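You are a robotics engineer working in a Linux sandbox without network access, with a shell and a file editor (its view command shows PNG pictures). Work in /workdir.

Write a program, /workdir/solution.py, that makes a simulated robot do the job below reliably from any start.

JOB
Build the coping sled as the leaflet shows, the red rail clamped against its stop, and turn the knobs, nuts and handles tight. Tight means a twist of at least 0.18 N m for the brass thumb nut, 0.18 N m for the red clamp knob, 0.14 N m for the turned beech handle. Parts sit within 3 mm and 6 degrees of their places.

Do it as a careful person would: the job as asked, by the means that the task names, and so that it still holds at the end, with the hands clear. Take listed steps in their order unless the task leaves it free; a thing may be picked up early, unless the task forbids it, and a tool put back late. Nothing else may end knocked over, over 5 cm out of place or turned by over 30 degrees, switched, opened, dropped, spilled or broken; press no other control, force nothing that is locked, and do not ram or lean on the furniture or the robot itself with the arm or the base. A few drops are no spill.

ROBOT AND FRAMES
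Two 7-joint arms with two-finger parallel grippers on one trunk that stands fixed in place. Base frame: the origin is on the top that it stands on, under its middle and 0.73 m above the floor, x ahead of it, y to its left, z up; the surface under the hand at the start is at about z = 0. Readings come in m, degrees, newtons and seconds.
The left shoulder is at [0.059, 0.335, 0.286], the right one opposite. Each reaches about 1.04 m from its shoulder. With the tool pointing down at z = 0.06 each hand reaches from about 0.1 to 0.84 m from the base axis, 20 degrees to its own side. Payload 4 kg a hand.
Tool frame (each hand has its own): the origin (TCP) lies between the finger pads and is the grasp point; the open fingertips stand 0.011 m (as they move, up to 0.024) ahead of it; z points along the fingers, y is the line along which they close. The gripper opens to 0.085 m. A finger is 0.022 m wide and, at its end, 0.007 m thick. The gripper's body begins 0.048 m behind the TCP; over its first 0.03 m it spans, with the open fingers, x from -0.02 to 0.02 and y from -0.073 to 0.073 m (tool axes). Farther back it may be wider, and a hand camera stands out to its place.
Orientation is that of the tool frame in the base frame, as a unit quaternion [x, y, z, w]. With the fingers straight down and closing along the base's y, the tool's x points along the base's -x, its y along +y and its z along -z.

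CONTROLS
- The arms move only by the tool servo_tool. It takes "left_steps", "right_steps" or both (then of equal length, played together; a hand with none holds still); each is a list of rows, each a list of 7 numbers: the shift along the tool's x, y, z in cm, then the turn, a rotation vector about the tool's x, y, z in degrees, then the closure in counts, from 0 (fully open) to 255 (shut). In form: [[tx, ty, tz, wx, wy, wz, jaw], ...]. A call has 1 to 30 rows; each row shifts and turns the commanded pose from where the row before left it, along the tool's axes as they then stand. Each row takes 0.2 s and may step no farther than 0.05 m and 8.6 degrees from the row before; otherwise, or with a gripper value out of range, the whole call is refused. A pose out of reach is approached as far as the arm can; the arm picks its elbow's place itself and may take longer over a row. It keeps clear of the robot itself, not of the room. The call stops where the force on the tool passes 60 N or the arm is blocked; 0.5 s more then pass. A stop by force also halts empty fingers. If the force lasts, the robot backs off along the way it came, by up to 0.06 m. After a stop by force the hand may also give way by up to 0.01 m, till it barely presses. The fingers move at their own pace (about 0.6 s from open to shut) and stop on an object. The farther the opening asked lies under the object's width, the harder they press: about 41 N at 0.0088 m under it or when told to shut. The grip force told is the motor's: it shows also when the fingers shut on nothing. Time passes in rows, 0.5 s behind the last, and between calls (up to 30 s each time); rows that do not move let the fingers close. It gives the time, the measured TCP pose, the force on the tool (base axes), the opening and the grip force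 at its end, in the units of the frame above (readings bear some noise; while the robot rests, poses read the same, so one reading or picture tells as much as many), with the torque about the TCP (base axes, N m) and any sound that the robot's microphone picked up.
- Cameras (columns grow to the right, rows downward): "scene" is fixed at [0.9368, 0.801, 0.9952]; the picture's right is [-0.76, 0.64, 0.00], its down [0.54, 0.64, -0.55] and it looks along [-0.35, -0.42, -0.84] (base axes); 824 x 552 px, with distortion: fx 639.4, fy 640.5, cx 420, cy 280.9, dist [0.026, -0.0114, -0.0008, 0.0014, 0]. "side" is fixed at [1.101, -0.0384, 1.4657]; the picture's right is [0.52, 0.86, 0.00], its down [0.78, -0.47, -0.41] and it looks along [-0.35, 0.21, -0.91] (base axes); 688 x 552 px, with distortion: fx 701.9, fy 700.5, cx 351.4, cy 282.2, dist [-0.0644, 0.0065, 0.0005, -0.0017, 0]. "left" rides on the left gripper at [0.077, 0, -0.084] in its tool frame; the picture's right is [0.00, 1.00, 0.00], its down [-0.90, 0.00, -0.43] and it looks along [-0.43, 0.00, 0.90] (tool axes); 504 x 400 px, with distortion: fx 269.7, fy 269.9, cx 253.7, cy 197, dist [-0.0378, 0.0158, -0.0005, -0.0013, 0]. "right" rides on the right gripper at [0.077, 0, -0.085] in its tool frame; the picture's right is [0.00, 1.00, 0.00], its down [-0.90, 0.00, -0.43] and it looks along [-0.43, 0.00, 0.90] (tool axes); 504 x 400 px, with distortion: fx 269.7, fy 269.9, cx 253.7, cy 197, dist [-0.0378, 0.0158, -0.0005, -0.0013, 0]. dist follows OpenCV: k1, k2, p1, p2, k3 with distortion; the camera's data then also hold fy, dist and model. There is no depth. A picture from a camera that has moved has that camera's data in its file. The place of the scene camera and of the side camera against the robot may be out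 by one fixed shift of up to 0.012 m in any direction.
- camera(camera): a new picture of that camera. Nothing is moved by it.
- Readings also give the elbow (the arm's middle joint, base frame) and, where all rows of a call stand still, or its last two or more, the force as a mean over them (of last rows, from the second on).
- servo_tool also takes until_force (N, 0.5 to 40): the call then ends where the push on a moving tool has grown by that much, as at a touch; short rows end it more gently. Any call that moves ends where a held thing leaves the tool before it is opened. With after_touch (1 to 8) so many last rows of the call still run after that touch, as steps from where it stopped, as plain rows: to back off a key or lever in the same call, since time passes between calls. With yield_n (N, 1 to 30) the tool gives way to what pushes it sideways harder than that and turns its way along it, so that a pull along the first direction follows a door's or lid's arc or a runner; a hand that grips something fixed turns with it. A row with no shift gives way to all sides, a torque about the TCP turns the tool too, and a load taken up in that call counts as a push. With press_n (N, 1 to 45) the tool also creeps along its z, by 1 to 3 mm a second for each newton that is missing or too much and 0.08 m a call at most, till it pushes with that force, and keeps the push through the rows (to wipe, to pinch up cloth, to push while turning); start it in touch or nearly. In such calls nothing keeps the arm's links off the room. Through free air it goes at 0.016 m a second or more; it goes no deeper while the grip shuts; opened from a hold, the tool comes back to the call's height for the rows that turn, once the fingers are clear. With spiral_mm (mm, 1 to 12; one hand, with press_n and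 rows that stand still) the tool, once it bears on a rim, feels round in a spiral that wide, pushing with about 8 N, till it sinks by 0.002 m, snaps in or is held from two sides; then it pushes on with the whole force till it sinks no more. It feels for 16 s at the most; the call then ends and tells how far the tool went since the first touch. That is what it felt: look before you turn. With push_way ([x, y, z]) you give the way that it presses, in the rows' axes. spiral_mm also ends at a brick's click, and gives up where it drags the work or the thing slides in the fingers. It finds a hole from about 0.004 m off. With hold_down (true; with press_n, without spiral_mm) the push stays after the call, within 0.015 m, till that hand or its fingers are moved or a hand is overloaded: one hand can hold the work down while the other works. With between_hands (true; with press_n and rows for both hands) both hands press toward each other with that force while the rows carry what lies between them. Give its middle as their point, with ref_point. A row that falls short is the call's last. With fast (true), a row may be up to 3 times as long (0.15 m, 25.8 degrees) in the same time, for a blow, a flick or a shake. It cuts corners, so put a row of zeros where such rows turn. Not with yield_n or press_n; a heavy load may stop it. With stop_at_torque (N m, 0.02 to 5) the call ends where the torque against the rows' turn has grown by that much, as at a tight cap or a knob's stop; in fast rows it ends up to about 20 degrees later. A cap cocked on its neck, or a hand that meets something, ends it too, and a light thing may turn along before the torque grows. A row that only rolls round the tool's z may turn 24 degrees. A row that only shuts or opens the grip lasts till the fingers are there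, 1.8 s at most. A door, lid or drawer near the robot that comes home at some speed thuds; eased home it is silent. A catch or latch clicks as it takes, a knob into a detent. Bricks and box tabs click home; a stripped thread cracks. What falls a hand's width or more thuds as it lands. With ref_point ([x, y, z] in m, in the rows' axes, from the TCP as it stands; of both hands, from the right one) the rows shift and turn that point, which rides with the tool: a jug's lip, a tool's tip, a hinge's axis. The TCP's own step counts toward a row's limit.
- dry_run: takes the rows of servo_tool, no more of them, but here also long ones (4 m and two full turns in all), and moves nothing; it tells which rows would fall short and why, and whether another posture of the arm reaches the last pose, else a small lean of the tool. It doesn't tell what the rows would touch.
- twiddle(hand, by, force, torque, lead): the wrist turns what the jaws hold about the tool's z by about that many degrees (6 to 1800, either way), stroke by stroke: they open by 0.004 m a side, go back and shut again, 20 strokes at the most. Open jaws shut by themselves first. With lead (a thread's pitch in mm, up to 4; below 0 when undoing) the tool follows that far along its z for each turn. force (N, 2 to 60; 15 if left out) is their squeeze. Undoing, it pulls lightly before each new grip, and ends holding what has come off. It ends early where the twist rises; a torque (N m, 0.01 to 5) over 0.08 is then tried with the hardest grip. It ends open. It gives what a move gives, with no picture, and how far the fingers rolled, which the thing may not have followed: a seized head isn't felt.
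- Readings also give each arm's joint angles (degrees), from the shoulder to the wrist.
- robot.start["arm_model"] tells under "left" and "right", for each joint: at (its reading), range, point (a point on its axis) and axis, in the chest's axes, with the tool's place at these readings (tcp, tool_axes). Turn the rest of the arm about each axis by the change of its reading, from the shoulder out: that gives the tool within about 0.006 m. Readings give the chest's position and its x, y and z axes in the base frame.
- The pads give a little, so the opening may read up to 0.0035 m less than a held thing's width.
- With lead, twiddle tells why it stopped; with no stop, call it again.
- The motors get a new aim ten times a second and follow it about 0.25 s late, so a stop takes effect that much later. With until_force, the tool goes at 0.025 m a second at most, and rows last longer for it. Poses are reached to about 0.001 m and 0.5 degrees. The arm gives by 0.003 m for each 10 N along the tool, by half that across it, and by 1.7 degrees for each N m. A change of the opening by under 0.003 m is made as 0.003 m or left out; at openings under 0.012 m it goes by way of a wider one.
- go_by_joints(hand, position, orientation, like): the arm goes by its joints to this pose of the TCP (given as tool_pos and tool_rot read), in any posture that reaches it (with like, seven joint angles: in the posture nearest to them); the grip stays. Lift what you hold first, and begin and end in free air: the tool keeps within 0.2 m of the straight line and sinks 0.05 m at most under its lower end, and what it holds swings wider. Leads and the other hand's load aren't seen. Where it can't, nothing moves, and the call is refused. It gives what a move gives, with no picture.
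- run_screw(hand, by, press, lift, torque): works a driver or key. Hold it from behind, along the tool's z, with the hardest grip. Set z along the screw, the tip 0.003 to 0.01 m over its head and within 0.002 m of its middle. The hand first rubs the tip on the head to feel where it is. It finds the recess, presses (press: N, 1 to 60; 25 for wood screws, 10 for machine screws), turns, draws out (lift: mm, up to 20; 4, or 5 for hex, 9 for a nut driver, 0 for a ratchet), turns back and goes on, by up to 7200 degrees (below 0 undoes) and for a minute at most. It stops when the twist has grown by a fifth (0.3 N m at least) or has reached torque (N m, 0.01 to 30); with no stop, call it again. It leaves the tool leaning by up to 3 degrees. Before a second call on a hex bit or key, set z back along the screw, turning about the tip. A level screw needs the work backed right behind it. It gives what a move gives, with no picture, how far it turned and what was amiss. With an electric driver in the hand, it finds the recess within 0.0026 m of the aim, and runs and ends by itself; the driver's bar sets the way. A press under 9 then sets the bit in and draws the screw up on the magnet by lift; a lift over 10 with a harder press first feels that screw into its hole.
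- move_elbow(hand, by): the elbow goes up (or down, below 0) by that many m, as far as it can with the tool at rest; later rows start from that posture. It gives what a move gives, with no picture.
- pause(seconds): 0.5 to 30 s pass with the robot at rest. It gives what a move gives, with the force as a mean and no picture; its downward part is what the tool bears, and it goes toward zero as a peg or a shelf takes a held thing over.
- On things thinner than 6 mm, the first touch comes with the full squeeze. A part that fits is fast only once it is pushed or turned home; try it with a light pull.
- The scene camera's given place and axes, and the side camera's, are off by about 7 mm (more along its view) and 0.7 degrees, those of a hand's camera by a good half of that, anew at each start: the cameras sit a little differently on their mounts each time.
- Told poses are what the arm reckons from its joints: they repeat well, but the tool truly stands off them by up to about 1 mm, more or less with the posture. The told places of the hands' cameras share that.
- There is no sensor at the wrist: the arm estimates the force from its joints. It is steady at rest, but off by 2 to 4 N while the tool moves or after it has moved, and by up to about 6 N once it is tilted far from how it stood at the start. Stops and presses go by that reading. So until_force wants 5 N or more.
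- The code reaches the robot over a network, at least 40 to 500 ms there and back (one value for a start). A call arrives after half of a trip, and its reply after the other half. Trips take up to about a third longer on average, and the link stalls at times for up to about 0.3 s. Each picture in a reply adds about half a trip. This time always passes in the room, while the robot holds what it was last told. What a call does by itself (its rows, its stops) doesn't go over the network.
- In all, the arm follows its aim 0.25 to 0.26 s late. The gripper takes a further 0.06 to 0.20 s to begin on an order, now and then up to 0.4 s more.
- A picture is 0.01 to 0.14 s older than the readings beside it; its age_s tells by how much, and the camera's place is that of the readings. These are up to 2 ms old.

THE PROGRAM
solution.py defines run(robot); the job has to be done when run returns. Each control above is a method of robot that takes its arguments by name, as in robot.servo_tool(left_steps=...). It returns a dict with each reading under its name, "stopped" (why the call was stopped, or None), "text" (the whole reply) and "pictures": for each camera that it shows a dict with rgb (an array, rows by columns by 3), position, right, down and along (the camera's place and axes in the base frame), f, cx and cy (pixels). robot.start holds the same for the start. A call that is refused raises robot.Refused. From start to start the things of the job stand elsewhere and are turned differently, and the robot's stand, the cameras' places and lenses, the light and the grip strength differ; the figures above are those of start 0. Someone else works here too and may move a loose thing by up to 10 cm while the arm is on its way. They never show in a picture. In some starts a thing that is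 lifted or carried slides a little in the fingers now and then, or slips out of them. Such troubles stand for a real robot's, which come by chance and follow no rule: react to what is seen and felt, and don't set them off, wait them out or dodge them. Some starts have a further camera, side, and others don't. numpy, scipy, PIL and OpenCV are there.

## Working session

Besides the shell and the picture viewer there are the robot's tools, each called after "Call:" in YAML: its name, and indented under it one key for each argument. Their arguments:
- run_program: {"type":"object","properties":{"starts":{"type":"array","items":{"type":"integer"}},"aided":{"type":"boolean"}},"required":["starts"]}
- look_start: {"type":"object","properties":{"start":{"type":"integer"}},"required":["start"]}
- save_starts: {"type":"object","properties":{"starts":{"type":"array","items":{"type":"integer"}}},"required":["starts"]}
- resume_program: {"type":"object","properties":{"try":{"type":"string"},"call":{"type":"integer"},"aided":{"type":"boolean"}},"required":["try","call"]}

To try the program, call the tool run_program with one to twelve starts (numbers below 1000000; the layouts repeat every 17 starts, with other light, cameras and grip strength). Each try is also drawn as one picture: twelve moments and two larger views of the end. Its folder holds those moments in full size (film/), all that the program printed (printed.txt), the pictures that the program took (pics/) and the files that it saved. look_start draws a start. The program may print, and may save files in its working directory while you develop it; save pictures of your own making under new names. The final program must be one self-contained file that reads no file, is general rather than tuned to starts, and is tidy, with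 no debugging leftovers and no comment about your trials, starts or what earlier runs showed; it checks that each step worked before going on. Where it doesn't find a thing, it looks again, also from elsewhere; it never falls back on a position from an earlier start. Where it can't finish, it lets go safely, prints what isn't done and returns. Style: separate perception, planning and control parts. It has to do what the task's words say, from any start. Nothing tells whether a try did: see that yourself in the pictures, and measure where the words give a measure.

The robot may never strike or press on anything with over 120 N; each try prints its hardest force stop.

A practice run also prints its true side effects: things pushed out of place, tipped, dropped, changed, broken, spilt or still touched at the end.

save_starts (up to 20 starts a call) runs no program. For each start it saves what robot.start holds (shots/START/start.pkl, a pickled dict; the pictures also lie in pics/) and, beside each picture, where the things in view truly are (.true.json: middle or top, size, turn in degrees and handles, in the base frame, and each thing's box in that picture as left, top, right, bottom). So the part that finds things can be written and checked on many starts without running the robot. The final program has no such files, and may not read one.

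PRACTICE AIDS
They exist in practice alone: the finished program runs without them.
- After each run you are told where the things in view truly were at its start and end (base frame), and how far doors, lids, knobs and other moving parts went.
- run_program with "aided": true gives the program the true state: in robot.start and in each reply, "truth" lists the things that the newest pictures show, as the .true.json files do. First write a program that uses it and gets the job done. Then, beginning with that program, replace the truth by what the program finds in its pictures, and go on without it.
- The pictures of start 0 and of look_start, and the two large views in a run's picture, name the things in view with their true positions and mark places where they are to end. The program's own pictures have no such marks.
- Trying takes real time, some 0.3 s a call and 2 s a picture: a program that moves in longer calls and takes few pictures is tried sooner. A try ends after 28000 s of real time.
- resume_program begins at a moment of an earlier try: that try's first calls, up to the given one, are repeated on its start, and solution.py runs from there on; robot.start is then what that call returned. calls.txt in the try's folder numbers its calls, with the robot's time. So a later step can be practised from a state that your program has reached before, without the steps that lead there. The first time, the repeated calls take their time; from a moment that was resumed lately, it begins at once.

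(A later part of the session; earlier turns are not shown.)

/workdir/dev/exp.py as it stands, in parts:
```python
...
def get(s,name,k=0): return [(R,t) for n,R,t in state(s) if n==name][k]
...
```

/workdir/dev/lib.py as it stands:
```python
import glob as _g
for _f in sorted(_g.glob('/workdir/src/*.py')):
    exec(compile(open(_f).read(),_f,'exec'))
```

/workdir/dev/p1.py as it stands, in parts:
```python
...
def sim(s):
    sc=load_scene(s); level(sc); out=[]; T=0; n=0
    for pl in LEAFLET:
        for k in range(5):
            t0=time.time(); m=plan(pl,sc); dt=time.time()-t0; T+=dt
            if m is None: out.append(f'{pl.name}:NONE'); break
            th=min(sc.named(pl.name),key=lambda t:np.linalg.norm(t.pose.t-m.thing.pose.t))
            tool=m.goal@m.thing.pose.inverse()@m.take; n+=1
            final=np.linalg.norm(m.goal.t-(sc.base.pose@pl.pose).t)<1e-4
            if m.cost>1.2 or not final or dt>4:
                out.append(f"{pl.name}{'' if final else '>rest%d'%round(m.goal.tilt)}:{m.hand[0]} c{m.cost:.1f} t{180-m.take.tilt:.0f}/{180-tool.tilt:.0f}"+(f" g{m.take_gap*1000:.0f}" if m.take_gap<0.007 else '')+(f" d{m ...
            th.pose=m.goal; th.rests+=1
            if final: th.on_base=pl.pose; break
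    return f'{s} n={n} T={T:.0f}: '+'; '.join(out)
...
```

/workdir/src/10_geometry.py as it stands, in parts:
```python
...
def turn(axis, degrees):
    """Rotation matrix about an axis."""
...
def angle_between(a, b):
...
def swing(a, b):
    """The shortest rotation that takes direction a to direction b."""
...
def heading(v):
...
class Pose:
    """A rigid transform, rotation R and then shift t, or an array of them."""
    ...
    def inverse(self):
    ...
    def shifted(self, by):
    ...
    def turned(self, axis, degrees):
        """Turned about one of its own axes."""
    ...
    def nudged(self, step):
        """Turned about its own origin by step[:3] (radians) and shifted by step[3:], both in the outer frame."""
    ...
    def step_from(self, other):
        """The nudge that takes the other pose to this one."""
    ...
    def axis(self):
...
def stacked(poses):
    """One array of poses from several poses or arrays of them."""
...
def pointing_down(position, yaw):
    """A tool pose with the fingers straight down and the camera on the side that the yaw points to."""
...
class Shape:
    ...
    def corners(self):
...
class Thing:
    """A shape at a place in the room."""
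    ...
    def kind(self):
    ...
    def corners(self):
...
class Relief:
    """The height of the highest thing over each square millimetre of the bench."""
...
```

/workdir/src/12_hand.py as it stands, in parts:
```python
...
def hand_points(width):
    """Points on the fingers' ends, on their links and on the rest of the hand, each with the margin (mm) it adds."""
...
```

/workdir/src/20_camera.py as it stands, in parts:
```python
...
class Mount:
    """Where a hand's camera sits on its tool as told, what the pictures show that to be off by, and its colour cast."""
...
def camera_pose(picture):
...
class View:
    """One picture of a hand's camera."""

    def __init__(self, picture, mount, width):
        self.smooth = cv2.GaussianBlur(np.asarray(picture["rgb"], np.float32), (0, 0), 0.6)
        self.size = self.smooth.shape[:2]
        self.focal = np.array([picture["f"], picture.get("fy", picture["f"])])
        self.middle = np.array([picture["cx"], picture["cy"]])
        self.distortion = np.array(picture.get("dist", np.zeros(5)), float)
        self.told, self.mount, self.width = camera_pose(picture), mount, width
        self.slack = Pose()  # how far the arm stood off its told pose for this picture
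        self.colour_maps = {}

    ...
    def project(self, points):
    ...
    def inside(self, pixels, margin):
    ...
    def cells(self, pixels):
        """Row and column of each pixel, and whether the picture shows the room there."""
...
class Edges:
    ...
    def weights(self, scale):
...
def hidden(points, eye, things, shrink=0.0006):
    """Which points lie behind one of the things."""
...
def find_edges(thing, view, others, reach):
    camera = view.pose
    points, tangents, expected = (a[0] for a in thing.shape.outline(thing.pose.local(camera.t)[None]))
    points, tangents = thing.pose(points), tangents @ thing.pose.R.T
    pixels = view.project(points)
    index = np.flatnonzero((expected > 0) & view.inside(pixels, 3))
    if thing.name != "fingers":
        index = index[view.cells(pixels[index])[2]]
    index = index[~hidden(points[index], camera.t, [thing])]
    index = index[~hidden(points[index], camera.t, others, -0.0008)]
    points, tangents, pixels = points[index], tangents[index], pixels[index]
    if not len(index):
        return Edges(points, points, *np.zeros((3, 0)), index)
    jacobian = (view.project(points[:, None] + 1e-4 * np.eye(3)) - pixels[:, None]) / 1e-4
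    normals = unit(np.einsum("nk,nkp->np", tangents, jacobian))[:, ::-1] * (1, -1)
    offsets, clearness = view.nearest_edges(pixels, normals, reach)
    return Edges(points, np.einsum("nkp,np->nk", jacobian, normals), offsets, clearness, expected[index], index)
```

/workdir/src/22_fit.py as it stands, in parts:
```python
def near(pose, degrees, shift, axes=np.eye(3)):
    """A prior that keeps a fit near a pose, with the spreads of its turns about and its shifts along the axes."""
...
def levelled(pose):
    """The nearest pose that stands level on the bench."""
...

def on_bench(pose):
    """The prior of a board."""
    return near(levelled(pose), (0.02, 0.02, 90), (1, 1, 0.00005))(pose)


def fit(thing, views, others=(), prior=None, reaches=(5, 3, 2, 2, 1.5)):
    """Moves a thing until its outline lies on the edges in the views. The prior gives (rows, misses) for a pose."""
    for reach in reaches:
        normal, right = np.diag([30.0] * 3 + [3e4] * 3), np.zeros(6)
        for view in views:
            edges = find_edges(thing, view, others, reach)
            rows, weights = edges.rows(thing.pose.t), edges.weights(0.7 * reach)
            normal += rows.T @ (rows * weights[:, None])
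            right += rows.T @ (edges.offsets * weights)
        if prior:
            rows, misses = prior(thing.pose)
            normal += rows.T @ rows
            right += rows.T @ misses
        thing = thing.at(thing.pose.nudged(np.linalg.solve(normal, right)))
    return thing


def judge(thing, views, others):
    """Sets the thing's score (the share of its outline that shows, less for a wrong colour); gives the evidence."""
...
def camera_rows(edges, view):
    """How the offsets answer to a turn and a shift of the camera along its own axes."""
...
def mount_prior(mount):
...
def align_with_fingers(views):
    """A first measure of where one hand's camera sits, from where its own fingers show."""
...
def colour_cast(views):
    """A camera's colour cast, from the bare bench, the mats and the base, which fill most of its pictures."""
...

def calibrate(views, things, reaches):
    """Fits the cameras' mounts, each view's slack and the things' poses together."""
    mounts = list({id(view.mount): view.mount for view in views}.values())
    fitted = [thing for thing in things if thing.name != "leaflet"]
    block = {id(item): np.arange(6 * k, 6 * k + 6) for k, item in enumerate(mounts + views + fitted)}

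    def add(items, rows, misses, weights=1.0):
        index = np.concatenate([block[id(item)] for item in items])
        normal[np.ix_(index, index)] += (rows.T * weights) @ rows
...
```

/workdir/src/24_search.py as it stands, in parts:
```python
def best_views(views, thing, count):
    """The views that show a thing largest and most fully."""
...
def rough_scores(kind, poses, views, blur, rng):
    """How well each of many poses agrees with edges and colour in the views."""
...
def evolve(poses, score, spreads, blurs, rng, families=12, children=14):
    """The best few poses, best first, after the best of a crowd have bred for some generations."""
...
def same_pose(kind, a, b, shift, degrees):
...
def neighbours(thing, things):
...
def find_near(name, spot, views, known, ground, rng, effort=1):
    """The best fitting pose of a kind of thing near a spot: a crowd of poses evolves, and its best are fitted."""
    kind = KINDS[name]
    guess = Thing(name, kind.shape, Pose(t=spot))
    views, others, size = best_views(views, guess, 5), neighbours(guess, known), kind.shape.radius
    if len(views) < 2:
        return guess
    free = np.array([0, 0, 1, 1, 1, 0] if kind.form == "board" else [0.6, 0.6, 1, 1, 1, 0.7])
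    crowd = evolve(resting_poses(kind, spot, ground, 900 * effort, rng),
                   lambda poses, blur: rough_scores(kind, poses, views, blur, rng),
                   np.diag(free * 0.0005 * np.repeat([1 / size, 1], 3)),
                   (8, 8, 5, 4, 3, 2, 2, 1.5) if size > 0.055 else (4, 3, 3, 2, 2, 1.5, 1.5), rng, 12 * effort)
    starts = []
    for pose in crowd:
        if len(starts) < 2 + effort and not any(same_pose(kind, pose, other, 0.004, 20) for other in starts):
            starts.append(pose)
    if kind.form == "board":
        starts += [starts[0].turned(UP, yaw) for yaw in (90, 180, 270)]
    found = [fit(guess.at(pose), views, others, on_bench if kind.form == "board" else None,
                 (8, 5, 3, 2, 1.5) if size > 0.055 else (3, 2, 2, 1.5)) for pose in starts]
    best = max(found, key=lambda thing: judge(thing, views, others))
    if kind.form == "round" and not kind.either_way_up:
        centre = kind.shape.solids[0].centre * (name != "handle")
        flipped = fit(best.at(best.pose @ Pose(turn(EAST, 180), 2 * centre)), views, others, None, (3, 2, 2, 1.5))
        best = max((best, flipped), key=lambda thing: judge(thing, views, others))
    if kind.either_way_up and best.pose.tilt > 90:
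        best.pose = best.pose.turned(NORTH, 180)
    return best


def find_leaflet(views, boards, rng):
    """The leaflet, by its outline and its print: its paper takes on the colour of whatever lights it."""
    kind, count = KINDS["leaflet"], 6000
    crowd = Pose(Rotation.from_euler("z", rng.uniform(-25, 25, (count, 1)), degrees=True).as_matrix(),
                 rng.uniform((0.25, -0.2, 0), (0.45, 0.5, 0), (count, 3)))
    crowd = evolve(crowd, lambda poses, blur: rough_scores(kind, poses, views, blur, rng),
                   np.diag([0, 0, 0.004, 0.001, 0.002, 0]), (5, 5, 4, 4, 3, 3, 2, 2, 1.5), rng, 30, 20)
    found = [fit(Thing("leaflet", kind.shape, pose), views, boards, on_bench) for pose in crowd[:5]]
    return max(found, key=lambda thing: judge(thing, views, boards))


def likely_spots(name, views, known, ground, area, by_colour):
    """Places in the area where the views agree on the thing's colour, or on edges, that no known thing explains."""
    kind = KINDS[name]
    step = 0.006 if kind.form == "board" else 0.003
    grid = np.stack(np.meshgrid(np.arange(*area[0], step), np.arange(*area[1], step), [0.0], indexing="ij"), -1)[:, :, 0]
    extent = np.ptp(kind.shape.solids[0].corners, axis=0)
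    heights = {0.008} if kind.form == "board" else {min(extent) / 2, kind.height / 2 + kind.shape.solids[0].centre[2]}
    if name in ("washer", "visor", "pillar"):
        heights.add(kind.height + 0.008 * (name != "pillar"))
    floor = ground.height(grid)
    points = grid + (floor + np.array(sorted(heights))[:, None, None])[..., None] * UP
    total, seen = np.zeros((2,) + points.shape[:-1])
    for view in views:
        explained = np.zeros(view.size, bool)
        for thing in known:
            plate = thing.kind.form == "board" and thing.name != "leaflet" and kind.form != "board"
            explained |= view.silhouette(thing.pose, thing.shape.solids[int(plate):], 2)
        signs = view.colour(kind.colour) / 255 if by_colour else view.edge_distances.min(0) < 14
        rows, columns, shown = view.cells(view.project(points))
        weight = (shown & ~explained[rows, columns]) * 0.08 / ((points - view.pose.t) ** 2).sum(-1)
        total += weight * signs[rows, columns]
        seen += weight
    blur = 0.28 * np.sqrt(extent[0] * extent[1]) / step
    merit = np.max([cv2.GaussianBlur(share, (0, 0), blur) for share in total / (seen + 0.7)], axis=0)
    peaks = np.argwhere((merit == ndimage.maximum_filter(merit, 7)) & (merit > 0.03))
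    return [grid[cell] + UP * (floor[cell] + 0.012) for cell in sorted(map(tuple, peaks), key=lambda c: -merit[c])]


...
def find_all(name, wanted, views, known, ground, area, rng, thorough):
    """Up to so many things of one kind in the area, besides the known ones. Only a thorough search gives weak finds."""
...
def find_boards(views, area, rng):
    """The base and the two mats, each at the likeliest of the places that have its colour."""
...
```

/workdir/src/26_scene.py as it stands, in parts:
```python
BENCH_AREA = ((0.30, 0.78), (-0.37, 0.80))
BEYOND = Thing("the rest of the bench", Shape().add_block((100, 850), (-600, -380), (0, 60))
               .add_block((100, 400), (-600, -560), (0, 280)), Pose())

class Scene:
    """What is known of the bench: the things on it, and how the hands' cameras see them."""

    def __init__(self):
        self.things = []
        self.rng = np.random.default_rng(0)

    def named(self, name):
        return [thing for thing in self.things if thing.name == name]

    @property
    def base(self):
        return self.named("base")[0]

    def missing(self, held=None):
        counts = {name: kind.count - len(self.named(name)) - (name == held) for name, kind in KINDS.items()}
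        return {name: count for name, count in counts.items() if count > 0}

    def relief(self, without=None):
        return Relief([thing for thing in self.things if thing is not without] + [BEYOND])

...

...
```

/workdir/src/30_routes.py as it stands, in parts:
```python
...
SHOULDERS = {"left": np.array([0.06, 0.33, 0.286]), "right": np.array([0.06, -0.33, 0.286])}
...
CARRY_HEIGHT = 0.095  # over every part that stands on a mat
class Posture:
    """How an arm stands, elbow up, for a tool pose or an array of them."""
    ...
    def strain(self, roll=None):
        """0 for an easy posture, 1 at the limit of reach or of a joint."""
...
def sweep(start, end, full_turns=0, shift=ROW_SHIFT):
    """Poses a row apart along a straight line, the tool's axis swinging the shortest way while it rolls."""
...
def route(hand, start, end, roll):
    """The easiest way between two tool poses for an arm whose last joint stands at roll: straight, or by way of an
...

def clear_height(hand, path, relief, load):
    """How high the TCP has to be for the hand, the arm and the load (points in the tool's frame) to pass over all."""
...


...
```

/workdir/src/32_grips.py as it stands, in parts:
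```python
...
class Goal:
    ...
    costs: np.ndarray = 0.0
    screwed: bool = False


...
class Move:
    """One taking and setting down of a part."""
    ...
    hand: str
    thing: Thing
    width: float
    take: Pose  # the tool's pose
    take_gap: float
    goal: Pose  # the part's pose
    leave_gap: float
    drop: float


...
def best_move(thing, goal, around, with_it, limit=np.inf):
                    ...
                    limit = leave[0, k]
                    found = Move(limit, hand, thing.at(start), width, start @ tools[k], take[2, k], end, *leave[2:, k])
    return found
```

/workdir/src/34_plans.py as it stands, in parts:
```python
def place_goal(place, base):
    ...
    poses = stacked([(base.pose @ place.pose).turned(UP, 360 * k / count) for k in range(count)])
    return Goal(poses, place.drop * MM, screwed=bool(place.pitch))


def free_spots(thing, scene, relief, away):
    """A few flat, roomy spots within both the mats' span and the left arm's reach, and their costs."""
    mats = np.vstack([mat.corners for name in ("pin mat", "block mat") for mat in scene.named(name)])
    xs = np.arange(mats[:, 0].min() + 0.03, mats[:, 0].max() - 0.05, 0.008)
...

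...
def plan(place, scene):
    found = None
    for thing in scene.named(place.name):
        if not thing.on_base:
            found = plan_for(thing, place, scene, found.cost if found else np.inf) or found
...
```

```bash
cd /workdir && python3 - <<'E'
p='src/22_fit.py'; s=open(p).read()
a=s.index('def calibrate')
s=s[:a]+'''def adjust(views, priors, scenery, reaches, mounts=()):
    """Fits each view's slack, the poses of the things that have priors, and the given mounts, all together."""
    block = {id(item): np.arange(6 * k, 6 * k + 6) for k, item in enumerate([*mounts, *views, *priors])}

    def add(items, rows, misses, weights=1.0):
        index = np.concatenate([block[id(item)] for item in items])
        normal[np.ix_(index, index)] += (rows.T * weights) @ rows
        right[index] += (rows.T * weights) @ misses

    for reach in reaches:
        normal, right = np.zeros((6 * len(block),) * 2), np.zeros(6 * len(block))
        for mount in mounts:
            add([mount], *mount_prior(mount))
        for thing, prior in priors.items():
            add([thing], *prior(thing.pose))
        for view in views:
            add([view], *near(Pose(), 0.07, 0.0006)(view.slack))
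            movers = [view.mount, view] if mounts else [view]
            if mounts:
                edges = find_edges(view.fingers, view, [], reach)
                add([view.mount], camera_rows(edges, view), edges.offsets, 0.3 * edges.weights(0.6 * reach))
            for thing in priors:
                if view.inside(view.project(thing.pose(thing.shape.core)), 0).any():
                    edges = find_edges(thing, view, [other for other in scenery if other is not thing], reach)
                    rows = np.hstack([camera_rows(edges, view)] * len(movers) + [edges.rows(thing.pose.t)])
                    add([*movers, thing], rows, edges.offsets, edges.weights(0.6 * reach))
        step = np.linalg.solve(normal, right)
        for mount in mounts:
            mount.error = mount.error.nudged(step[block[id(mount)]])
        for view in views:
            view.slack = view.slack.nudged(step[block[id(view)]])
        for thing in priors:
            thing.pose = thing.pose.nudged(step[block[id(thing)]])


def shown_share(thing, view, others):
    """How much of a thing's body a view shows."""
    core = thing.pose(thing.shape.core)
    return (view.cells(view.project(core))[2] & ~hidden(core, view.pose.t, others)).mean()


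def fit_in_hand(load, view):
    """A held part's pose in the tool's frame. It is taken to sit as before unless the view shows that it slid."""
    tool, before = view.tool, load.at(view.tool @ load.pose)
    firm = fit(before, [view], (), near(before.pose, (0.3, 1.0, 0.5), np.array([0.6, 0.3, 0.4]) * MM, tool.R))
    candidates = [firm]
    for slid in (0, 0.003, 0.007):
        start = before.at(before.pose.shifted(-slid * UP))
        sliding = near(start.pose, (0.5, 6, 1), np.array([2, 0.4, 0]) * MM + 0.004 * np.abs(tool.R[2]), tool.R)
        candidates.append(fit(start, [view], (), sliding, (8, 6, 4, 3, 2, 2, 1.5)))
    for thing in candidates:
        judge(thing, [view], ())
    best = max(candidates, key=lambda thing: thing.score + 0.08 * (thing is firm))
    return best.at(tool.inverse() @ best.pose)
'''
s=s.replace('''def on_bench(pose):
    """The prior of a board."""
    return near(levelled(pose), (0.02, 0.02, 90), (1, 1, 0.00005))(pose)
''','''def on_bench(pose, degrees=90.0, shift=1.0):
    """The prior of a board that may have slid so far."""
    return near(levelled(pose), (0.02, 0.02, degrees), (shift, shift, 0.00005))
''')
open(p,'w').write(s)

p='src/24_search.py'; s=open(p).read()
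s=s.replace('on_bench if kind.form == "board" else None','on_bench(pose) if kind.form == "board" else None')
a=s.index('def find_leaflet'); b=s.index('def likely_spots')
s=s[:a]+'''def find_level(guess, shifts, degrees, views, others, rng):
    """A board by its outline alone, anywhere within so far (along x and y) and so many degrees of a guess."""
    steps = rng.uniform(-1, 1, (6000, 6)) * (0, 0, np.radians(degrees), *shifts, 0)
    crowd = evolve(guess.pose.nudged(steps), lambda poses, blur: rough_scores(guess.kind, poses, views, blur, rng),
                   np.diag([0, 0, 0.004, 0.0015, 0.0015, 0]), (6, 5, 4, 4, 3, 3, 2, 2, 1.5), rng, 30, 20)
    found = [fit(guess.at(pose), views, others, on_bench(pose)) for pose in [guess.pose] + crowd[:5]]
    return max(found, key=lambda thing: judge(thing, views, others))


'''+s[b:]
open(p,'w').write(s)

p='src/26_scene.py'; s=open(p).read()
a=s.index('class Scene:')
s=s[:a]+'''SEEN = 0.36  # a thing that scores less where it should be is not there


class Scene:
    """What is known of the things on the bench."""

    def __init__(self):
        self.things = []
        self.rng = np.random.default_rng(0)

    def named(self, *names):
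        return [thing for thing in self.things if thing.name in names]

    def besides(self, thing):
        return [other for other in self.things if other is not thing]

    @property
    def base(self):
        return self.named("base")[0]

    @property
    def boards(self):
        return self.named("base", "pin mat", "block mat")

    @property
    def loose(self):
        return [thing for thing in self.things if thing.kind.form != "board" and not thing.on_base]

    def missing(self, load=None):
        held = [load.name] if load else []
        counts = {name: kind.count - len(self.named(name)) - held.count(name) for name, kind in KINDS.items()}
        return {name: count for name, count in counts.items() if count > 0}

    def relief(self, without=None):
        return Relief(self.besides(without) + [BEYOND])

    def ground(self):
        """What a loose thing may lie on."""
        return Relief(self.boards + [t for t in self.things if t.on_base and t.kind.form == "block"], True)

    def learn(self, views):
        """Calibrates the cameras on the first views of the bench and finds everything in them."""
        mounts = list({id(view.mount): view.mount for view in views}.values())
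        for mount in mounts:
            own = [view for view in views if view.mount is mount]
            align_with_fingers(own[:6])
            mount.cast = colour_cast(own)
        for reaches in ((6, 5, 4, 3, 2), (3, 2)):
            self.things = find_boards(views, BENCH_AREA, self.rng)
            adjust(views, {board: on_bench(board.pose) for board in self.things}, self.things, reaches, mounts)
        behind = Thing("leaflet", KINDS["leaflet"].shape, Pose(t=(BENCH_AREA[0][0] + 0.05, 0.15, 0)))
        self.things.append(find_level(behind, (0.1, 0.35), 25, views, self.things, self.rng))
        self.search(views, BENCH_AREA)
        priors = {board: on_bench(board.pose) for board in self.boards}
        adjust(views, priors | {part: near(part.pose, 10, 0.02) for part in self.loose}, self.things, (2, 1.5), mounts)
        self.settle(self.loose)

    def search(self, views, area, load=None):
        """Looks in the views for the parts that are missing: first for plain cases, then thoroughly."""
        for thorough in (False, True):
            for name, count in self.missing(load).items():
                if KINDS[name].form != "board":
                    known = self.things + [view.load for view in views if view.load]
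                    self.things += find_all(name, count, views, known, self.ground(), area, self.rng, thorough)

    def settle(self, parts):
        """Sets parts that were seen to stand all but upright, or all but on the ground, exactly so."""
        ground = self.ground()
        for part in parts:
            upright = UP * np.sign(part.pose.axis[2])
            if angle_between(part.pose.axis, upright) < (4 if part.kind.form == "round" else 1.5):
                part.pose = Pose(swing(part.pose.axis, upright) @ part.pose.R, part.pose.t)
                above = part.corners[:, 2].min() - ground.height(part.pose.t)
                if abs(above) < 0.0015:
                    part.pose = part.pose.shifted(-above * UP)

    def carry_along(self):
        for thing in self.things:
            if thing.on_base:
                thing.pose = self.base.pose @ thing.on_base

    def watch(self, views, part=None, prior=None):
        """Follows the base and one part in new views, and finds where the arm truly stood for them.
        Tells whether both are where they were thought to be."""
        base, before = self.base, self.base.pose
        showing = [view for view in views if shown_share(base, view, []) > 0.2]
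        base.pose = fit(base, showing, self.besides(base), on_bench(before, 2, 0.004), (9, 6, 4)).pose
        self.carry_along()
        priors = {board: on_bench(board.pose, 0.1, 0.0003) for board in self.boards}
        priors[base] = on_bench(base.pose, 1, 0.002)
        if part:
            part.pose = fit(part, views, neighbours(part, self.things), prior, (7, 5, 3)).pose
            priors[part] = prior
        adjust(views, priors, self.things, (3, 2, 2, 1.5))
        self.carry_along()
        if showing:
            judge(base, showing, self.besides(base))
        if part:
            judge(part, views, neighbours(part, self.things))
        return (not showing or base.score > SEEN) and (not part or part.score > SEEN)

    def review(self, views, area, load=None):
        """Checks all that new views show, and looks in the area for whatever is no longer where it was."""
        for board in self.boards:
            showing = [view for view in views if shown_share(board, view, []) > 0.3]
            if len(showing) > 1:
                board.pose = find_level(board, (0.12, 0.12), 35, showing, [], self.rng).pose
        self.carry_along()
        adjust(views, {board: on_bench(board.pose, 1, 0.002) for board in self.boards}, self.things, (3, 2, 1.5))
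        self.carry_along()
        for part in self.loose:
            others = neighbours(part, self.things)
            showing = [view for view in best_views(views, part, 5) if shown_share(part, view, others) > 0.6]
            if len(showing) > 1:
                seen = fit(part, showing, others, near(part.pose, 10, 0.01))
                judge(seen, showing, others)
                part.pose, part.score = seen.pose, seen.score
                if seen.score < part.kind.clear_score - 0.05:
                    self.things.remove(part)
        self.search(views, area, load)
        self.settle(self.loose)
'''
open(p,'w').write(s)

p='src/20_camera.py'; s=open(p).read()
s=s.replace("def __init__(self, picture, mount, width):","def __init__(self, picture, mount, width, held=None):")
s=s.replace("self.told, self.mount, self.width = camera_pose(picture), mount, width","self.told, self.mount, self.width, self.held = camera_pose(picture), mount, width, held")
s=s.replace('''    @property
    def pose(self):
        return self.told @ self.slack @ self.mount.error''','''    @property
    def load(self):
        """The part in the hand, if there is one, in the base frame."""
        return self.held and self.held.at(self.tool @ self.held.pose)

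    @property
    def pose(self):
        return self.told @ self.slack @ self.mount.error''')
s=s.replace('''    index = index[~hidden(points[index], camera.t, others, -0.0008)]''','''    in_hand = [view.load] if view.held and view.held.shape is not thing.shape else []
    index = index[~hidden(points[index], camera.t, [*others, *in_hand], -0.0008)]''')
open(p,'w').write(s)

p='src/30_routes.py'; s=open(p).read()
a=s.index('def clear_height')
s=s[:a]+'''def clear_heights(hand, path, relief, load):
    """How high the TCP has to be at each pose for the hand, the arm and the load to pass over everything."""
    points = np.vstack([group[::3] for group, _ in hand_points(0.06)] + ([load.pose(load.shape.skin)] if load else []))
    points = points @ path.R.swapaxes(-1, -2) + path.t[:, None]
    lift = np.max([relief.lift(points, 25, 0.012), CARRY_HEIGHT - points[..., 2].min(-1),
                   Posture(hand, path).lift(relief)], axis=0)
    return path.t[:, 2] + lift


def raised(pose, height):
    """The pose, lifted to this height if it is lower."""
    return pose.shifted(np.maximum(height - pose.t[..., 2], 0)[..., None] * UP)


def flight(hand, start, end, roll, relief, load):
    """Poses from over the start to over the end, as low as is clear of everything."""
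    start, end = raised(start, 0.11), raised(end, 0.11)
    path = stacked([start, route(hand, start, end, roll)])
    return raised(path, ndimage.maximum_filter1d(clear_heights(hand, path, relief, load), 3))
'''
open(p,'w').write(s)

p='src/32_grips.py'; s=open(p).read()
s=s.replace("    thing: Thing\n    width: float\n    take: Pose  # the tool's pose\n    take_gap: float\n    goal: Pose  # the part's pose\n    leave_gap: float\n    drop: float\n",
"    part: Thing\n    start: Pose  # the part's pose\n    grip: Pose  # the tool's pose in the part's frame\n    width: float\n    take_gap: float\n    goal: Goal\n    end: Pose\n    leave_gap: float\n    drop: float\n")
s=s.replace("found = Move(limit, hand, thing.at(start), width, start @ tools[k], take[2, k], end, *leave[2:, k])","found = Move(limit, hand, thing, start, tools[k], width, take[2, k], goal, end, *leave[2:, k])")
s=s.replace("    screwed: bool = False\n","    place: Place = None  # none for a rest on the way\n\n    @property\n    def screwed(self):\n        return bool(self.place and self.place.pitch)\n")
open(p,'w').write(s)
p='src/34_plans.py'; s=open(p).read()
s=s.replace("screwed=bool(place.pitch))","place=place)").replace('''for name in ("pin mat", "block mat") for mat in scene.named(name)])''','''for mat in scene.named("pin mat", "block mat")])''')
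s=s.replace('''    for thing in scene.named(place.name):
        if not thing.on_base:''','''    for thing in scene.loose:
        if thing.name == place.name:''')
s+='''

def looks_at(spot, hand):
    """Upright tool poses from which a hand's camera sees a spot from different sides."""
    poses = [pointing_down(spot * (1, 1, 0) + turn(UP, yaw) @ (aside, 0, 0.17), yaw)
             for yaw, aside in ((90, 0.04), (0, 0.01), (-90, 0.04), (180, -0.03))]
    return [pose for pose in poses if Posture(hand, pose).strain() < 0.95 and pose.t[0] > BENCH_AREA[0][0] + 0.1]
'''
open(p,'w').write(s)
E
cat > src/40_arm.py <<'E'


# ======================================================================================================================
# Control
# ======================================================================================================================

SQUEEZE = 0.012  # how far under a part's width the jaws are told to close
GIVE = 0.0003  # how far the arm gives along the tool for each newton


class Mishap(Exception):
    """Something isn't as the plan took it to be; the spot tells where to look."""

    def __init__(self, what, spot):
        super().__init__(what)
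        self.spot = spot


class Arm:
    """One arm with its hand and its camera. Its poses are given in the frame that the scene is known in."""

    def __init__(self, robot, hand):
        self.robot, self.hand, self.reply = robot, hand, robot.start
        self.mount = None
        self.correction = Pose()  # from the pose that the arm tells to where its last picture showed it to be
        self.opening = FULL_OPENING
        self.load = None  # the part that it holds, with its pose in the tool's frame
        self.parked = False

    def reading(self, name):
        return np.array(self.reply[f"{self.hand}_{name}"], float)

    @property
    def told(self):
        return Pose(Rotation.from_quat(self.reading("tool_rot")).as_matrix(), self.reading("tool_pos"))

    @property
    def pose(self):
        return self.correction @ self.told

    @property
    def width(self):
        return float(self.reading("width"))

    @property
    def roll(self):
        return self.reading("joint angles")[6] * (1 if self.hand == "left" else -1)

    def look(self):
        picture = self.robot.camera(camera=self.hand)["pictures"][self.hand]
        self.mount = self.mount or Mount(self.told.inverse() @ camera_pose(picture))
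        return View(picture, self.mount, round(self.width, 4), self.load)

    def stand_by(self, view):
        """Takes over where a view that was just fitted shows the tool to be."""
        self.correction = view.tool @ self.told.inverse()

    def play(self, steps, **options):
        """Plays steps (shift in metres, turn in degrees) with the present opening; tells whether they were stopped."""
        jaw = int(np.clip(round(255 * (1 - self.opening / FULL_OPENING)), 0, 255))
        rows = [[*(100 * np.array(step[:3], float)).tolist(), *map(float, step[3:]), jaw] for step in steps]
        for first in range(0, len(rows), 30):
            self.reply = self.robot.servo_tool(**{f"{self.hand}_steps": rows[first:first + 30]}, **options)
            if self.load and self.width < self.opening + SQUEEZE / 3:
                name, self.load = self.load.name, None
                raise Mishap(f"the {name} slipped out", self.pose.t)
            if self.reply["stopped"]:
                dbg('   stop:', self.reply["stopped"][:90], self.reading("contact_force"), self.reading("torque"))  #DEBUG
                return True
        return False

    def follow(self, path, **options):
        """Goes through the poses, a row or more to each, and comes to rest."""
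        steps, here = [], self.pose
        for k in range(len(path.t)):
            leg = sweep(here, path[k], shift=0.049)
            for j in range(len(leg.t)):
                step, here = here.inverse() @ leg[j], leg[j]
                steps.append(np.r_[step.t, Rotation.from_matrix(step.R).as_rotvec(degrees=True)])
        return self.play(steps + [np.zeros(6)], **options)

    def glide(self, target):
        return self.follow(sweep(self.pose, target, shift=0.03))

    def settle(self, target, within=0.0003):
        """Moves to a pose close by and corrects what the joints' friction leaves."""
        for _ in range(3):
            miss = target.step_from(self.pose)
            if np.linalg.norm(miss[3:]) < within and np.linalg.norm(miss[:3]) < 8 * within:
                break
            self.glide(target)

    def feel(self, target, force, gently=False):
        """Goes straight down to a pose unless something is in the way; gives the height that is left."""
        for _ in range(3):
            before, start = self.reading("contact_force"), self.pose
            path = sweep(start, target, shift=0.002 if gently else 0.005 if start.t[2] - target.t[2] < 0.13 else 0.01)
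            stopped = self.follow(path, until_force=force)
            moved = np.linalg.norm(self.pose.t - start.t)
            if not stopped or moved < 0.001 or np.linalg.norm(self.reading("contact_force") - before) > force / 2:
                break
        return self.pose.t[2] - target.t[2]

    def rise(self, by):
        self.glide(self.pose.shifted(by * UP))

    def open(self, opening):
        self.load, self.opening = None, min(opening, FULL_OPENING)
        self.play([np.zeros(6)])

    def shut_on(self, width):
        """Grips; tells whether something of this width is between the pads."""
        self.opening = max(width - SQUEEZE, 0)
        self.play([np.zeros(6)] * 2)
        return -0.004 < self.width - width < 0.0028

    def lift_elbow(self):
        """Brings the elbow back over the arm after rolls have swung it aside."""
        if np.linalg.norm(self.reading("elbow") - Posture(self.hand, self.pose).elbow) > 0.12:
            try:
                self.reply = self.robot.move_elbow(hand=self.hand, by=0.3)
            except self.robot.Refused:
                pass

    def twist(self, degrees, pace, pitch, press, torque):
        """Rolls the hand along a thread, pressing, so many degrees a row; tells whether the torque stopped it."""
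        count = int(np.ceil(degrees / pace))
        rows = [(0, 0, pitch * degrees / 360 / count, 0, 0, degrees / count)] * count
        self.play([(0, 0, press * GIVE, 0, 0, 0)] * 1) if press else None
        return self.play(rows, stop_at_torque=torque)
E
cat > src/50_job.py <<'E'


# ======================================================================================================================
# The job
# ======================================================================================================================

SURVEY = {  # x, y and the camera's side, for upright looks from 0.21 m up that cover the bench ahead of the leaflet
    "right": [(0.47, -0.03, 90), (0.62, -0.03, 90), (0.60, -0.10, 0), (0.46, -0.12, 0), (0.47, -0.2, -90),
              (0.62, -0.2, -90)],
    "left": [(0.47, 0.62, 90), (0.64, 0.62, 90), (0.66, 0.52, 0), (0.48, 0.52, 0), (0.47, 0.44, -90),
             (0.64, 0.44, -90), (0.55, 0.15, -90), (0.60, 0.19, 0), (0.55, 0.25, 90)],
}
PARKED = {"left": pointing_down((0.5, 0.64, 0.24), 30), "right": pointing_down((0.5, -0.45, 0.24), -15)}
HOVER = 0.004  # over the top of a stud
FEELERS = [(0, 0, 0), (0, 0, 0), (1, 0, 0), (-1, 0, 0), (0, 1, 1), (0, -1, -1), (2, 0, -1), (-2, 0, 1)]
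TIGHT = 0.38  # N m: twice what is asked, since the arm feels it only to within 0.1


class Job:
    def __init__(self, robot):
        self.scene = Scene()
        self.arms = {hand: Arm(robot, hand) for hand in SHOULDERS}
        self.done = {}  # the parts that are built in, by their places

    def hover(self, arm, target):
        """Takes a hand over a tool pose, with the other hand out of the way."""
        for other in self.arms.values():
            if other is not arm and not other.parked:
                self.fly(other, PARKED[other.hand])
                other.parked = True
        arm.parked = False
        self.fly(arm, target)

    def fly(self, arm, target):
        path = flight(arm.hand, arm.pose, target, arm.roll, self.scene.relief(), arm.load)
        if path.t[0, 2] - arm.pose.t[2] > 0.005:
            arm.glide(path[0])
        arm.follow(path[1:])
        arm.lift_elbow()
        miss = path[-1].step_from(arm.pose)
        dbg(f'   fly {arm.hand} rows {len(path.t)} z {path.t[:,2].max():.3f} miss {np.linalg.norm(miss[3:])*1000:.1f} {np.degrees(np.linalg.norm(miss[:3])):.1f} j {arm.reading("joint angles").round()[3:]}', level=2)  #DEBUG
        if np.linalg.norm(miss[3:]) > 0.012 or np.linalg.norm(miss[:3]) > 0.05:
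            dbg(f'   FLY MISS {np.linalg.norm(miss[3:])*1000:.1f} {np.degrees(np.linalg.norm(miss[:3])):.1f} j {arm.reading("joint angles").round()}', arm.reply["text"][-300:])  #DEBUG
            arm.follow(route(arm.hand, arm.pose, path[-1], arm.roll))

    def views_from(self, arm, poses):
        views = []
        for pose in poses:
            self.hover(arm, pose)
            views.append(arm.look())
        return views

    def survey(self, shift=(0, 0)):
        views = []
        for hand, looks in SURVEY.items():
            self.arms[hand].opening = FULL_OPENING
            views += self.views_from(self.arms[hand], [pointing_down((x + shift[0], y + shift[1], 0.21), yaw)
                                                       for x, y, yaw in looks])
        return views

    def look_round(self, spot):
        """Looks at a spot from several sides and brings the scene up to date there."""
        holding = [arm for arm in self.arms.values() if arm.load]
        arm = max(holding or self.arms.values(), key=lambda arm: len(looks_at(spot, arm.hand)) - 0.5 * arm.parked)
        if not arm.load:
            arm.opening = FULL_OPENING
        views = self.views_from(arm, looks_at(spot, arm.hand))
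        area = [np.clip(spot[k] + np.array([-0.2, 0.2]), *BENCH_AREA[k]) for k in (0, 1)]
        self.scene.review(views, area, arm.load)
        dbg_views('round', views, self.scene.things)  #DEBUG
        dbg('   looked round', spot.round(3), 'missing', self.scene.missing(arm.load))  #DEBUG

    def watch(self, arm, part=None, prior=None):
        """One look from where the hand is, at the base, at a part and at what the hand holds."""
        view = arm.look()
        before = [self.scene.base.pose, part and part.pose, arm.load and arm.load.pose]  #DEBUG
        if arm.load:
            view.held = arm.load = fit_in_hand(arm.load, view)
        as_thought = self.scene.watch([view], part, prior)
        arm.stand_by(view)
        dbg_watch(self.scene, arm, view, part, before)  #DEBUG
        return as_thought

    def take(self, move):
        """Picks a part up; tells whether it lay as the move was planned for."""
        arm, part = self.arms[move.hand], move.part
        planned, start = part.pose, part.pose.inverse() @ move.start
        arm.opening = min(move.width + 2 * move.take_gap, FULL_OPENING)
        self.hover(arm, move.start @ move.grip)
        if not self.watch(arm, part, resting(part)):
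            raise Mishap(f"the {part.name} isn't where it was", planned.t)
        self.scene.settle([part])
        if not same_pose(part.kind, part.pose, planned, 0.002, 4):
            return False
        target = part.pose @ start @ move.grip
        arm.glide(raised(target, arm.pose.t[2]))
        if arm.feel(target, 8) > 0.003:
            raise Mishap(f"something is in the way of the {part.name}", part.pose.t)
        arm.settle(target)
        if not arm.shut_on(move.width):
            dbg('   width', arm.width, move.width)  #DEBUG
            arm.open(move.width + 2 * move.take_gap)
            raise Mishap(f"the {part.name} isn't gripped", part.pose.t)
        held = arm.pose.inverse() @ part.pose @ start
        dbg(f'   gripped w {arm.width*1000:.1f}/{move.width*1000:.1f} F {arm.reading("grasp_force")} off {((held.t-move.grip.inverse().t)*1000).round(1)}', level=2)  #DEBUG
        arm.load = part.at(Pose(move.grip.R.T, held.t * (1, 0, 1) + move.grip.inverse().t * NORTH))
        self.scene.things.remove(part)
        return True

    def let_go(self, arm, move):
        """Opens the hand and lifts it away; gives the part, where it was left."""
        part = arm.load.at(arm.pose @ arm.load.pose)
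        arm.open(move.width + 2 * move.leave_gap)
        self.scene.things.append(part)
        self.fly(arm, arm.pose)
        return part

    def rest(self, move):
        """Sets the held part down on free ground."""
        arm = self.arms[move.hand]
        self.hover(arm, move.end @ move.grip)
        self.watch(arm)
        target = move.end.shifted((move.drop or -0.001) * UP) @ arm.load.pose.inverse()
        arm.glide(raised(target, arm.pose.t[2]))
        arm.feel(target.shifted(0.006 * UP), 6)
        arm.feel(target, 5, gently=True)
        part = self.let_go(arm, move)
        part.pose, part.rests = move.end, part.rests + 1
        if not self.watch(arm, part, resting(part)) or part.pose.tilt > 10:
            self.look_round(move.end.t)
        self.scene.settle([part])

    def insert(self, move):
        """Lowers the held part into its place; gives the tool's pose for the part's seat."""
        arm, place = self.arms[move.hand], move.goal.place
        on_base = place.pose.turned(UP, heading(self.planned_base.R.T @ move.end.R[:, 0]) - place.yaw)

        def seat():
            return self.scene.base.pose @ on_base @ arm.load.pose.inverse()

        self.hover(arm, seat())
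        if not self.watch(arm):
            self.look_round(self.scene.base.pose.t)
            self.hover(arm, seat())
            self.watch(arm)
        height = place.travel * MM + HOVER
        depth = place.travel * MM - 0.0025 if place.pitch else move.drop or -0.001
        arm.glide(raised(seat(), arm.pose.t[2]))
        arm.feel(seat().shifted(height * UP), 8)
        for along, across, yaw in FEELERS:
            self.watch(arm)
            aim = seat().nudged(np.r_[0, 0, 0.006 * yaw, turn(UP, heading(arm.pose.R[:, 1])) @ (across, along, 0) * MM])
            arm.settle(aim.shifted(height * UP))
            dbg(f'   aim miss {((arm.pose.t-aim.t)[:2]*1000).round(2)} {np.degrees(aim.step_from(arm.pose)[:3]).round(2)}', level=2)  #DEBUG
            entered = max(height - HOVER - 0.004, depth)
            left = arm.feel(aim.shifted(entered * UP), 6, gently=True)
            if left < 0.002 and entered > depth:
                arm.feel(aim.shifted(depth * UP), 7)
            above = arm.pose.t[2] - seat().t[2]
            dbg(f'   in: above {above*1000:.1f} (depth {depth*1000:.1f} travel {place.travel}) side {((arm.pose.t-seat().t)[:2]*1000).round(1)} F {arm.reading("contact_force")}')  #DEBUG
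            if above < max(depth, 0) + 0.002:
                return seat()
            height = min(above, place.travel * MM) + HOVER
            arm.glide(aim.shifted(height * UP))
        return None

    def screw(self, move, seat):
        """Screws the held part down stroke by stroke and tightens it; tells whether it is tight on its seat."""
        arm, pitch = self.arms[move.hand], move.goal.place.pitch * MM
        load = arm.load
        for stroke in range(18):
            degrees = min(300, 140 - arm.roll) if stroke == 0 else 300
            closing = arm.pose.t[2] - seat.t[2] < pitch + 0.001
            press = 16 if closing else 5
            z0 = arm.pose.t[2]  #DEBUG
            stopped = arm.twist(degrees, 5 if closing else 20, pitch, press, TIGHT)
            here = arm.pose
            dbg(f'   stroke {stroke} {degrees:.0f} above {(z0-seat.t[2])*1000:.1f}->{(here.t[2]-seat.t[2])*1000:.1f} side {((here.t-seat.t)[:2]*1000).round(1)} F {arm.reading("contact_force")} Tz {arm.reading("torque")[2]} j7 {arm.roll} w {arm.width}', level=2)  #DEBUG
            if stopped:
                for _ in range(5):
                    if arm.reading("torque")[2] < TIGHT and arm.roll < 165:
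                        arm.play([(0, 0, 0, 0, 0, 3), np.zeros(6)])
                        dbg(f'   top up Tz {arm.reading("torque")[2]} F {arm.reading("contact_force")}', level=2)  #DEBUG
            torque = arm.reading("torque")[2]
            arm.play([(0, 0, -press * GIVE, 0, 0, 0)])
            if torque >= TIGHT:
                dbg(f'   tight {torque} after {stroke+1} strokes above {(here.t[2]-seat.t[2])*1000:.1f}')  #DEBUG
                return here.t[2] - seat.t[2] < 0.0025
            arm.open(move.width + 0.012)
            back = 60 * int((arm.roll + 150) / 60 / 0.85) if stroke == 0 or stopped else 300
            arm.play([(0, 0, 0, 0, 0, -20)] * (back // 20))
            if stroke == 0:
                arm.lift_elbow()
            arm.settle(Pose(seat.R @ turn(UP, heading(seat.R.T @ here.R[:, 0]) - back), here.t), 0.0005)
            if not arm.shut_on(move.width):
                arm.open(move.width + 0.012)
                raise Mishap(f"the {load.name} came off its stud", seat.t)
            arm.load = load
        return False

    def build_in(self, move):
        """Sets the held part into its place and checks that it sits there."""
        arm, place = self.arms[move.hand], move.goal.place
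        seat = self.insert(move)
        if seat and place.pitch:
            seat = self.screw(move, seat)
        part = self.let_go(arm, move)
        on_base = self.scene.base.pose.inverse() @ part.pose
        part.on_base = Pose(swing(on_base.axis, UP) @ on_base.R, place.pose.t)
        self.scene.carry_along()
        seen = self.watch(arm, part, near(part.pose, (2, 2, 10), 0.003))
        on_base = self.scene.base.pose.inverse() @ part.pose
        part.on_base = on_base
        self.done[place] = part

    def fill(self, place):
        for _ in range(10):
            try:
                move = plan(place, self.scene)
                if not move:
                    dbg('   NO PLAN')  #DEBUG
                    return False
                dbg_move(self, move)  #DEBUG
                self.planned_base = self.scene.base.pose
                if self.take(move):
                    if not move.goal.place:
                        self.rest(move)
                    else:
                        self.build_in(move)
                        return True
            except Mishap as mishap:
                print(f"Looking again: {mishap}.")
                self.look_round(mishap.spot)
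        return False

    def build(self):
        if not dbg_resume(self):  #DEBUG
          self.scene.learn(self.survey())
        for place in LEAFLET:
            if not dbg_step(self, place): continue  #DEBUG
            if not self.fill(place):
                break
        for arm in self.arms.values():
            self.fly(arm, PARKED[arm.hand])


def run(robot):
    Job(robot).build()
E
python3 - <<'E'
p='/workdir/src/22_fit.py'; s=open(p).read()
s=s.replace('''def fit(thing, views''','''def resting(part):
    """The prior of a part that may have been nudged where it lies."""
    return near(part.pose, (2, 2, 6) if part.pose.tilt < 1 else 5, (0.004, 0.004, 0.0003))


def fit(thing, views''',1)
open(p,'w').write(s)
E
cat > dev/debug.py <<'E'
# appended to the dev build only
import pickle, os, json, sys, time
CFG=json.load(open('/workdir/dev/cfg.json'))
_T0=time.time(); _LOG=open('log.txt','w'); _N=[0]; _JOB=[None]
def dbg(*a,level=1):
    msg=' '.join(str(x) for x in a)
    _LOG.write(msg+'\n'); _LOG.flush()
    if level<=CFG.get('print',0): print(msg,flush=True)
def _clock(job): return max(a.reply['clock'] for a in job.arms.values())
def _overlay(view,things,others,scale=2):
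    im=cv2.resize(np.clip(view.smooth,0,255).astype(np.uint8),None,fx=scale,fy=scale,interpolation=cv2.INTER_CUBIC)
    for t in things:
        e=find_edges(t,view,[o for o in others if o is not t] if not getattr(t,'_held',0) else [],2)
        uv=(view.project(e.points)+0.5)*scale-0.5
        good=e.clearness*np.exp(-e.offsets**2/2)
        for (u,v),g in zip(uv,good): cv2.circle(im,(int(round(u*8)),int(round(v*8))),8,(0,255,0) if g>0.4 else (255,0,255),-1,cv2.LINE_AA,3)
    return im
def dbg_views(tag,views,things,others=None):
    for v in views:
        _N[0]+=1
        cv2.imwrite(f'v{_N[0]:03d}_{tag}.jpg',_overlay(v,things,things if others is None else others)[...,::-1],[1,85])
def _d(a,b,R=np.eye(3)):
    s=a.step_from(b); return f'{(s[3:]*1000).round(1)} {np.degrees(s[:3]).round(1)}'
def dbg_watch(scene,arm,view,part,before):
    msg=f'   w{_N[0]+1:03d} base {scene.base.score:.2f} {_d(scene.base.pose,before[0])} slack {((view.tool.t-arm.told.t)*1000).round(1)}'
    things=[scene.base]
    if part: msg+=f' | {part.name} {part.score:.2f} {_d(part.pose,before[1])}'; things.append(part)
    if arm.load:
        msg+=f' | held {arm.load.score:.2f} {_d(arm.load.pose,before[2])}'; l=view.load; l._held=1; things.append(l)
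    dbg(msg,level=2); dbg_views('watch',[view],things,scene.things)
def dbg_move(job,m):
    tk=m.start@m.grip; en=m.end@m.grip
    dbg(f'  t={_clock(job):.0f} move {m.part.name} {m.part.pose.t.round(3)} tilt {m.part.pose.tilt:.0f} sc {m.part.score:.2f} {m.hand} c{m.cost:.1f} tilts {180-tk.tilt:.0f}/{180-en.tilt:.0f} w{m.width*1000:.0f} gaps {m.take_gap*1000:.0f}/{m.leave_gap*1000:.0f} drop {m.drop*1000:.0f} -> {"place" if m.goal.place else "rest %.0f %s"%(m.end.tilt,m.end.t.round(3))}')
_P=lambda p:None if p is None else (p.R,p.t)
_U=lambda p:None if p is None else Pose(*p)
def dbg_step(job,place):
    k=LEAFLET.index(place)
    if place in job.done: return False
    if k>=CFG.get('stop',99): return False
    st=dict(k=k,things=[(t.name,_P(t.pose),t.score,_P(t.on_base),t.rests,[LEAFLET.index(p) for p,q in job.done.items() if q is t]) for t in job.scene.things],
        arms={h:(_P(a.mount.told),_P(a.mount.error),a.mount.cast,_P(a.correction),a.opening,a.parked) for h,a in job.arms.items()},clock=_clock(job))
    pickle.dump(st,open(f'state{k:02d}.pkl','wb'))
    dbg(f'STEP {k} {place.name} clock {_clock(job)} real {time.time()-_T0:.0f} cpu {time.process_time():.0f}')
    return True
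def dbg_resume(job):
    _JOB[0]=job
    r=job.arms['left'].robot.start
    if r['clock']<1: return False
    import glob
    best=None
    for f in glob.glob(f"/workdir/runs/{CFG.get('resume','*')}/state*.pkl"):
        st=pickle.load(open(f,'rb'))
        if st['clock']<r['clock']+0.3 and (best is None or st['clock']>best['clock']): best=st
    dbg('resume at',r['clock'],'from state',best['k'],best['clock'],level=0)
    for n,p,sc,ob,rests,pl in best['things']:
        t=Thing(n,KINDS[n].shape,_U(p),sc,_U(ob),rests); job.scene.things.append(t)
        for k in pl: job.done[LEAFLET[k]]=t
    for h,(told,err,cast,cor,op,parked) in best['arms'].items():
        a=job.arms[h]; a.mount=Mount(_U(told),_U(err),cast); a.correction=_U(cor); a.opening=op; a.parked=parked
    return True
E
cat > build.py <<'E'
import glob,sys,re
dev=len(sys.argv)>1
s=''.join(open(f).read() for f in sorted(glob.glob('/workdir/src/*.py')))
if dev: s+='\n\n'+open('/workdir/dev/debug.py').read()
else:
    s=''.join(l for l in s.splitlines(True) if not l.rstrip().endswith('#DEBUG'))
    s=s.replace('\n          self.','\n        self.')
compile(s,'solution.py','exec')
open('/workdir/solution.py','w').write(s); print(len(s.splitlines()),'lines')
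E
echo '{"print":0,"stop":6}' > dev/cfg.json; python3 build.py dev
sed -i 's/m.goal@m.thing.pose.inverse()@m.take/m.end@m.grip/; s/th=min(sc.named(pl.name),key=.*/th=m.part/; s/final=np.linalg.*/final=m.goal.place/; s/m.goal.tilt/m.end.tilt/; s/180-m.take.tilt/180-(m.start@m.grip).tilt/; s/th.pose=m.goal/th.pose=m.end/' dev/p1.py
```

```text
2027 lines
```

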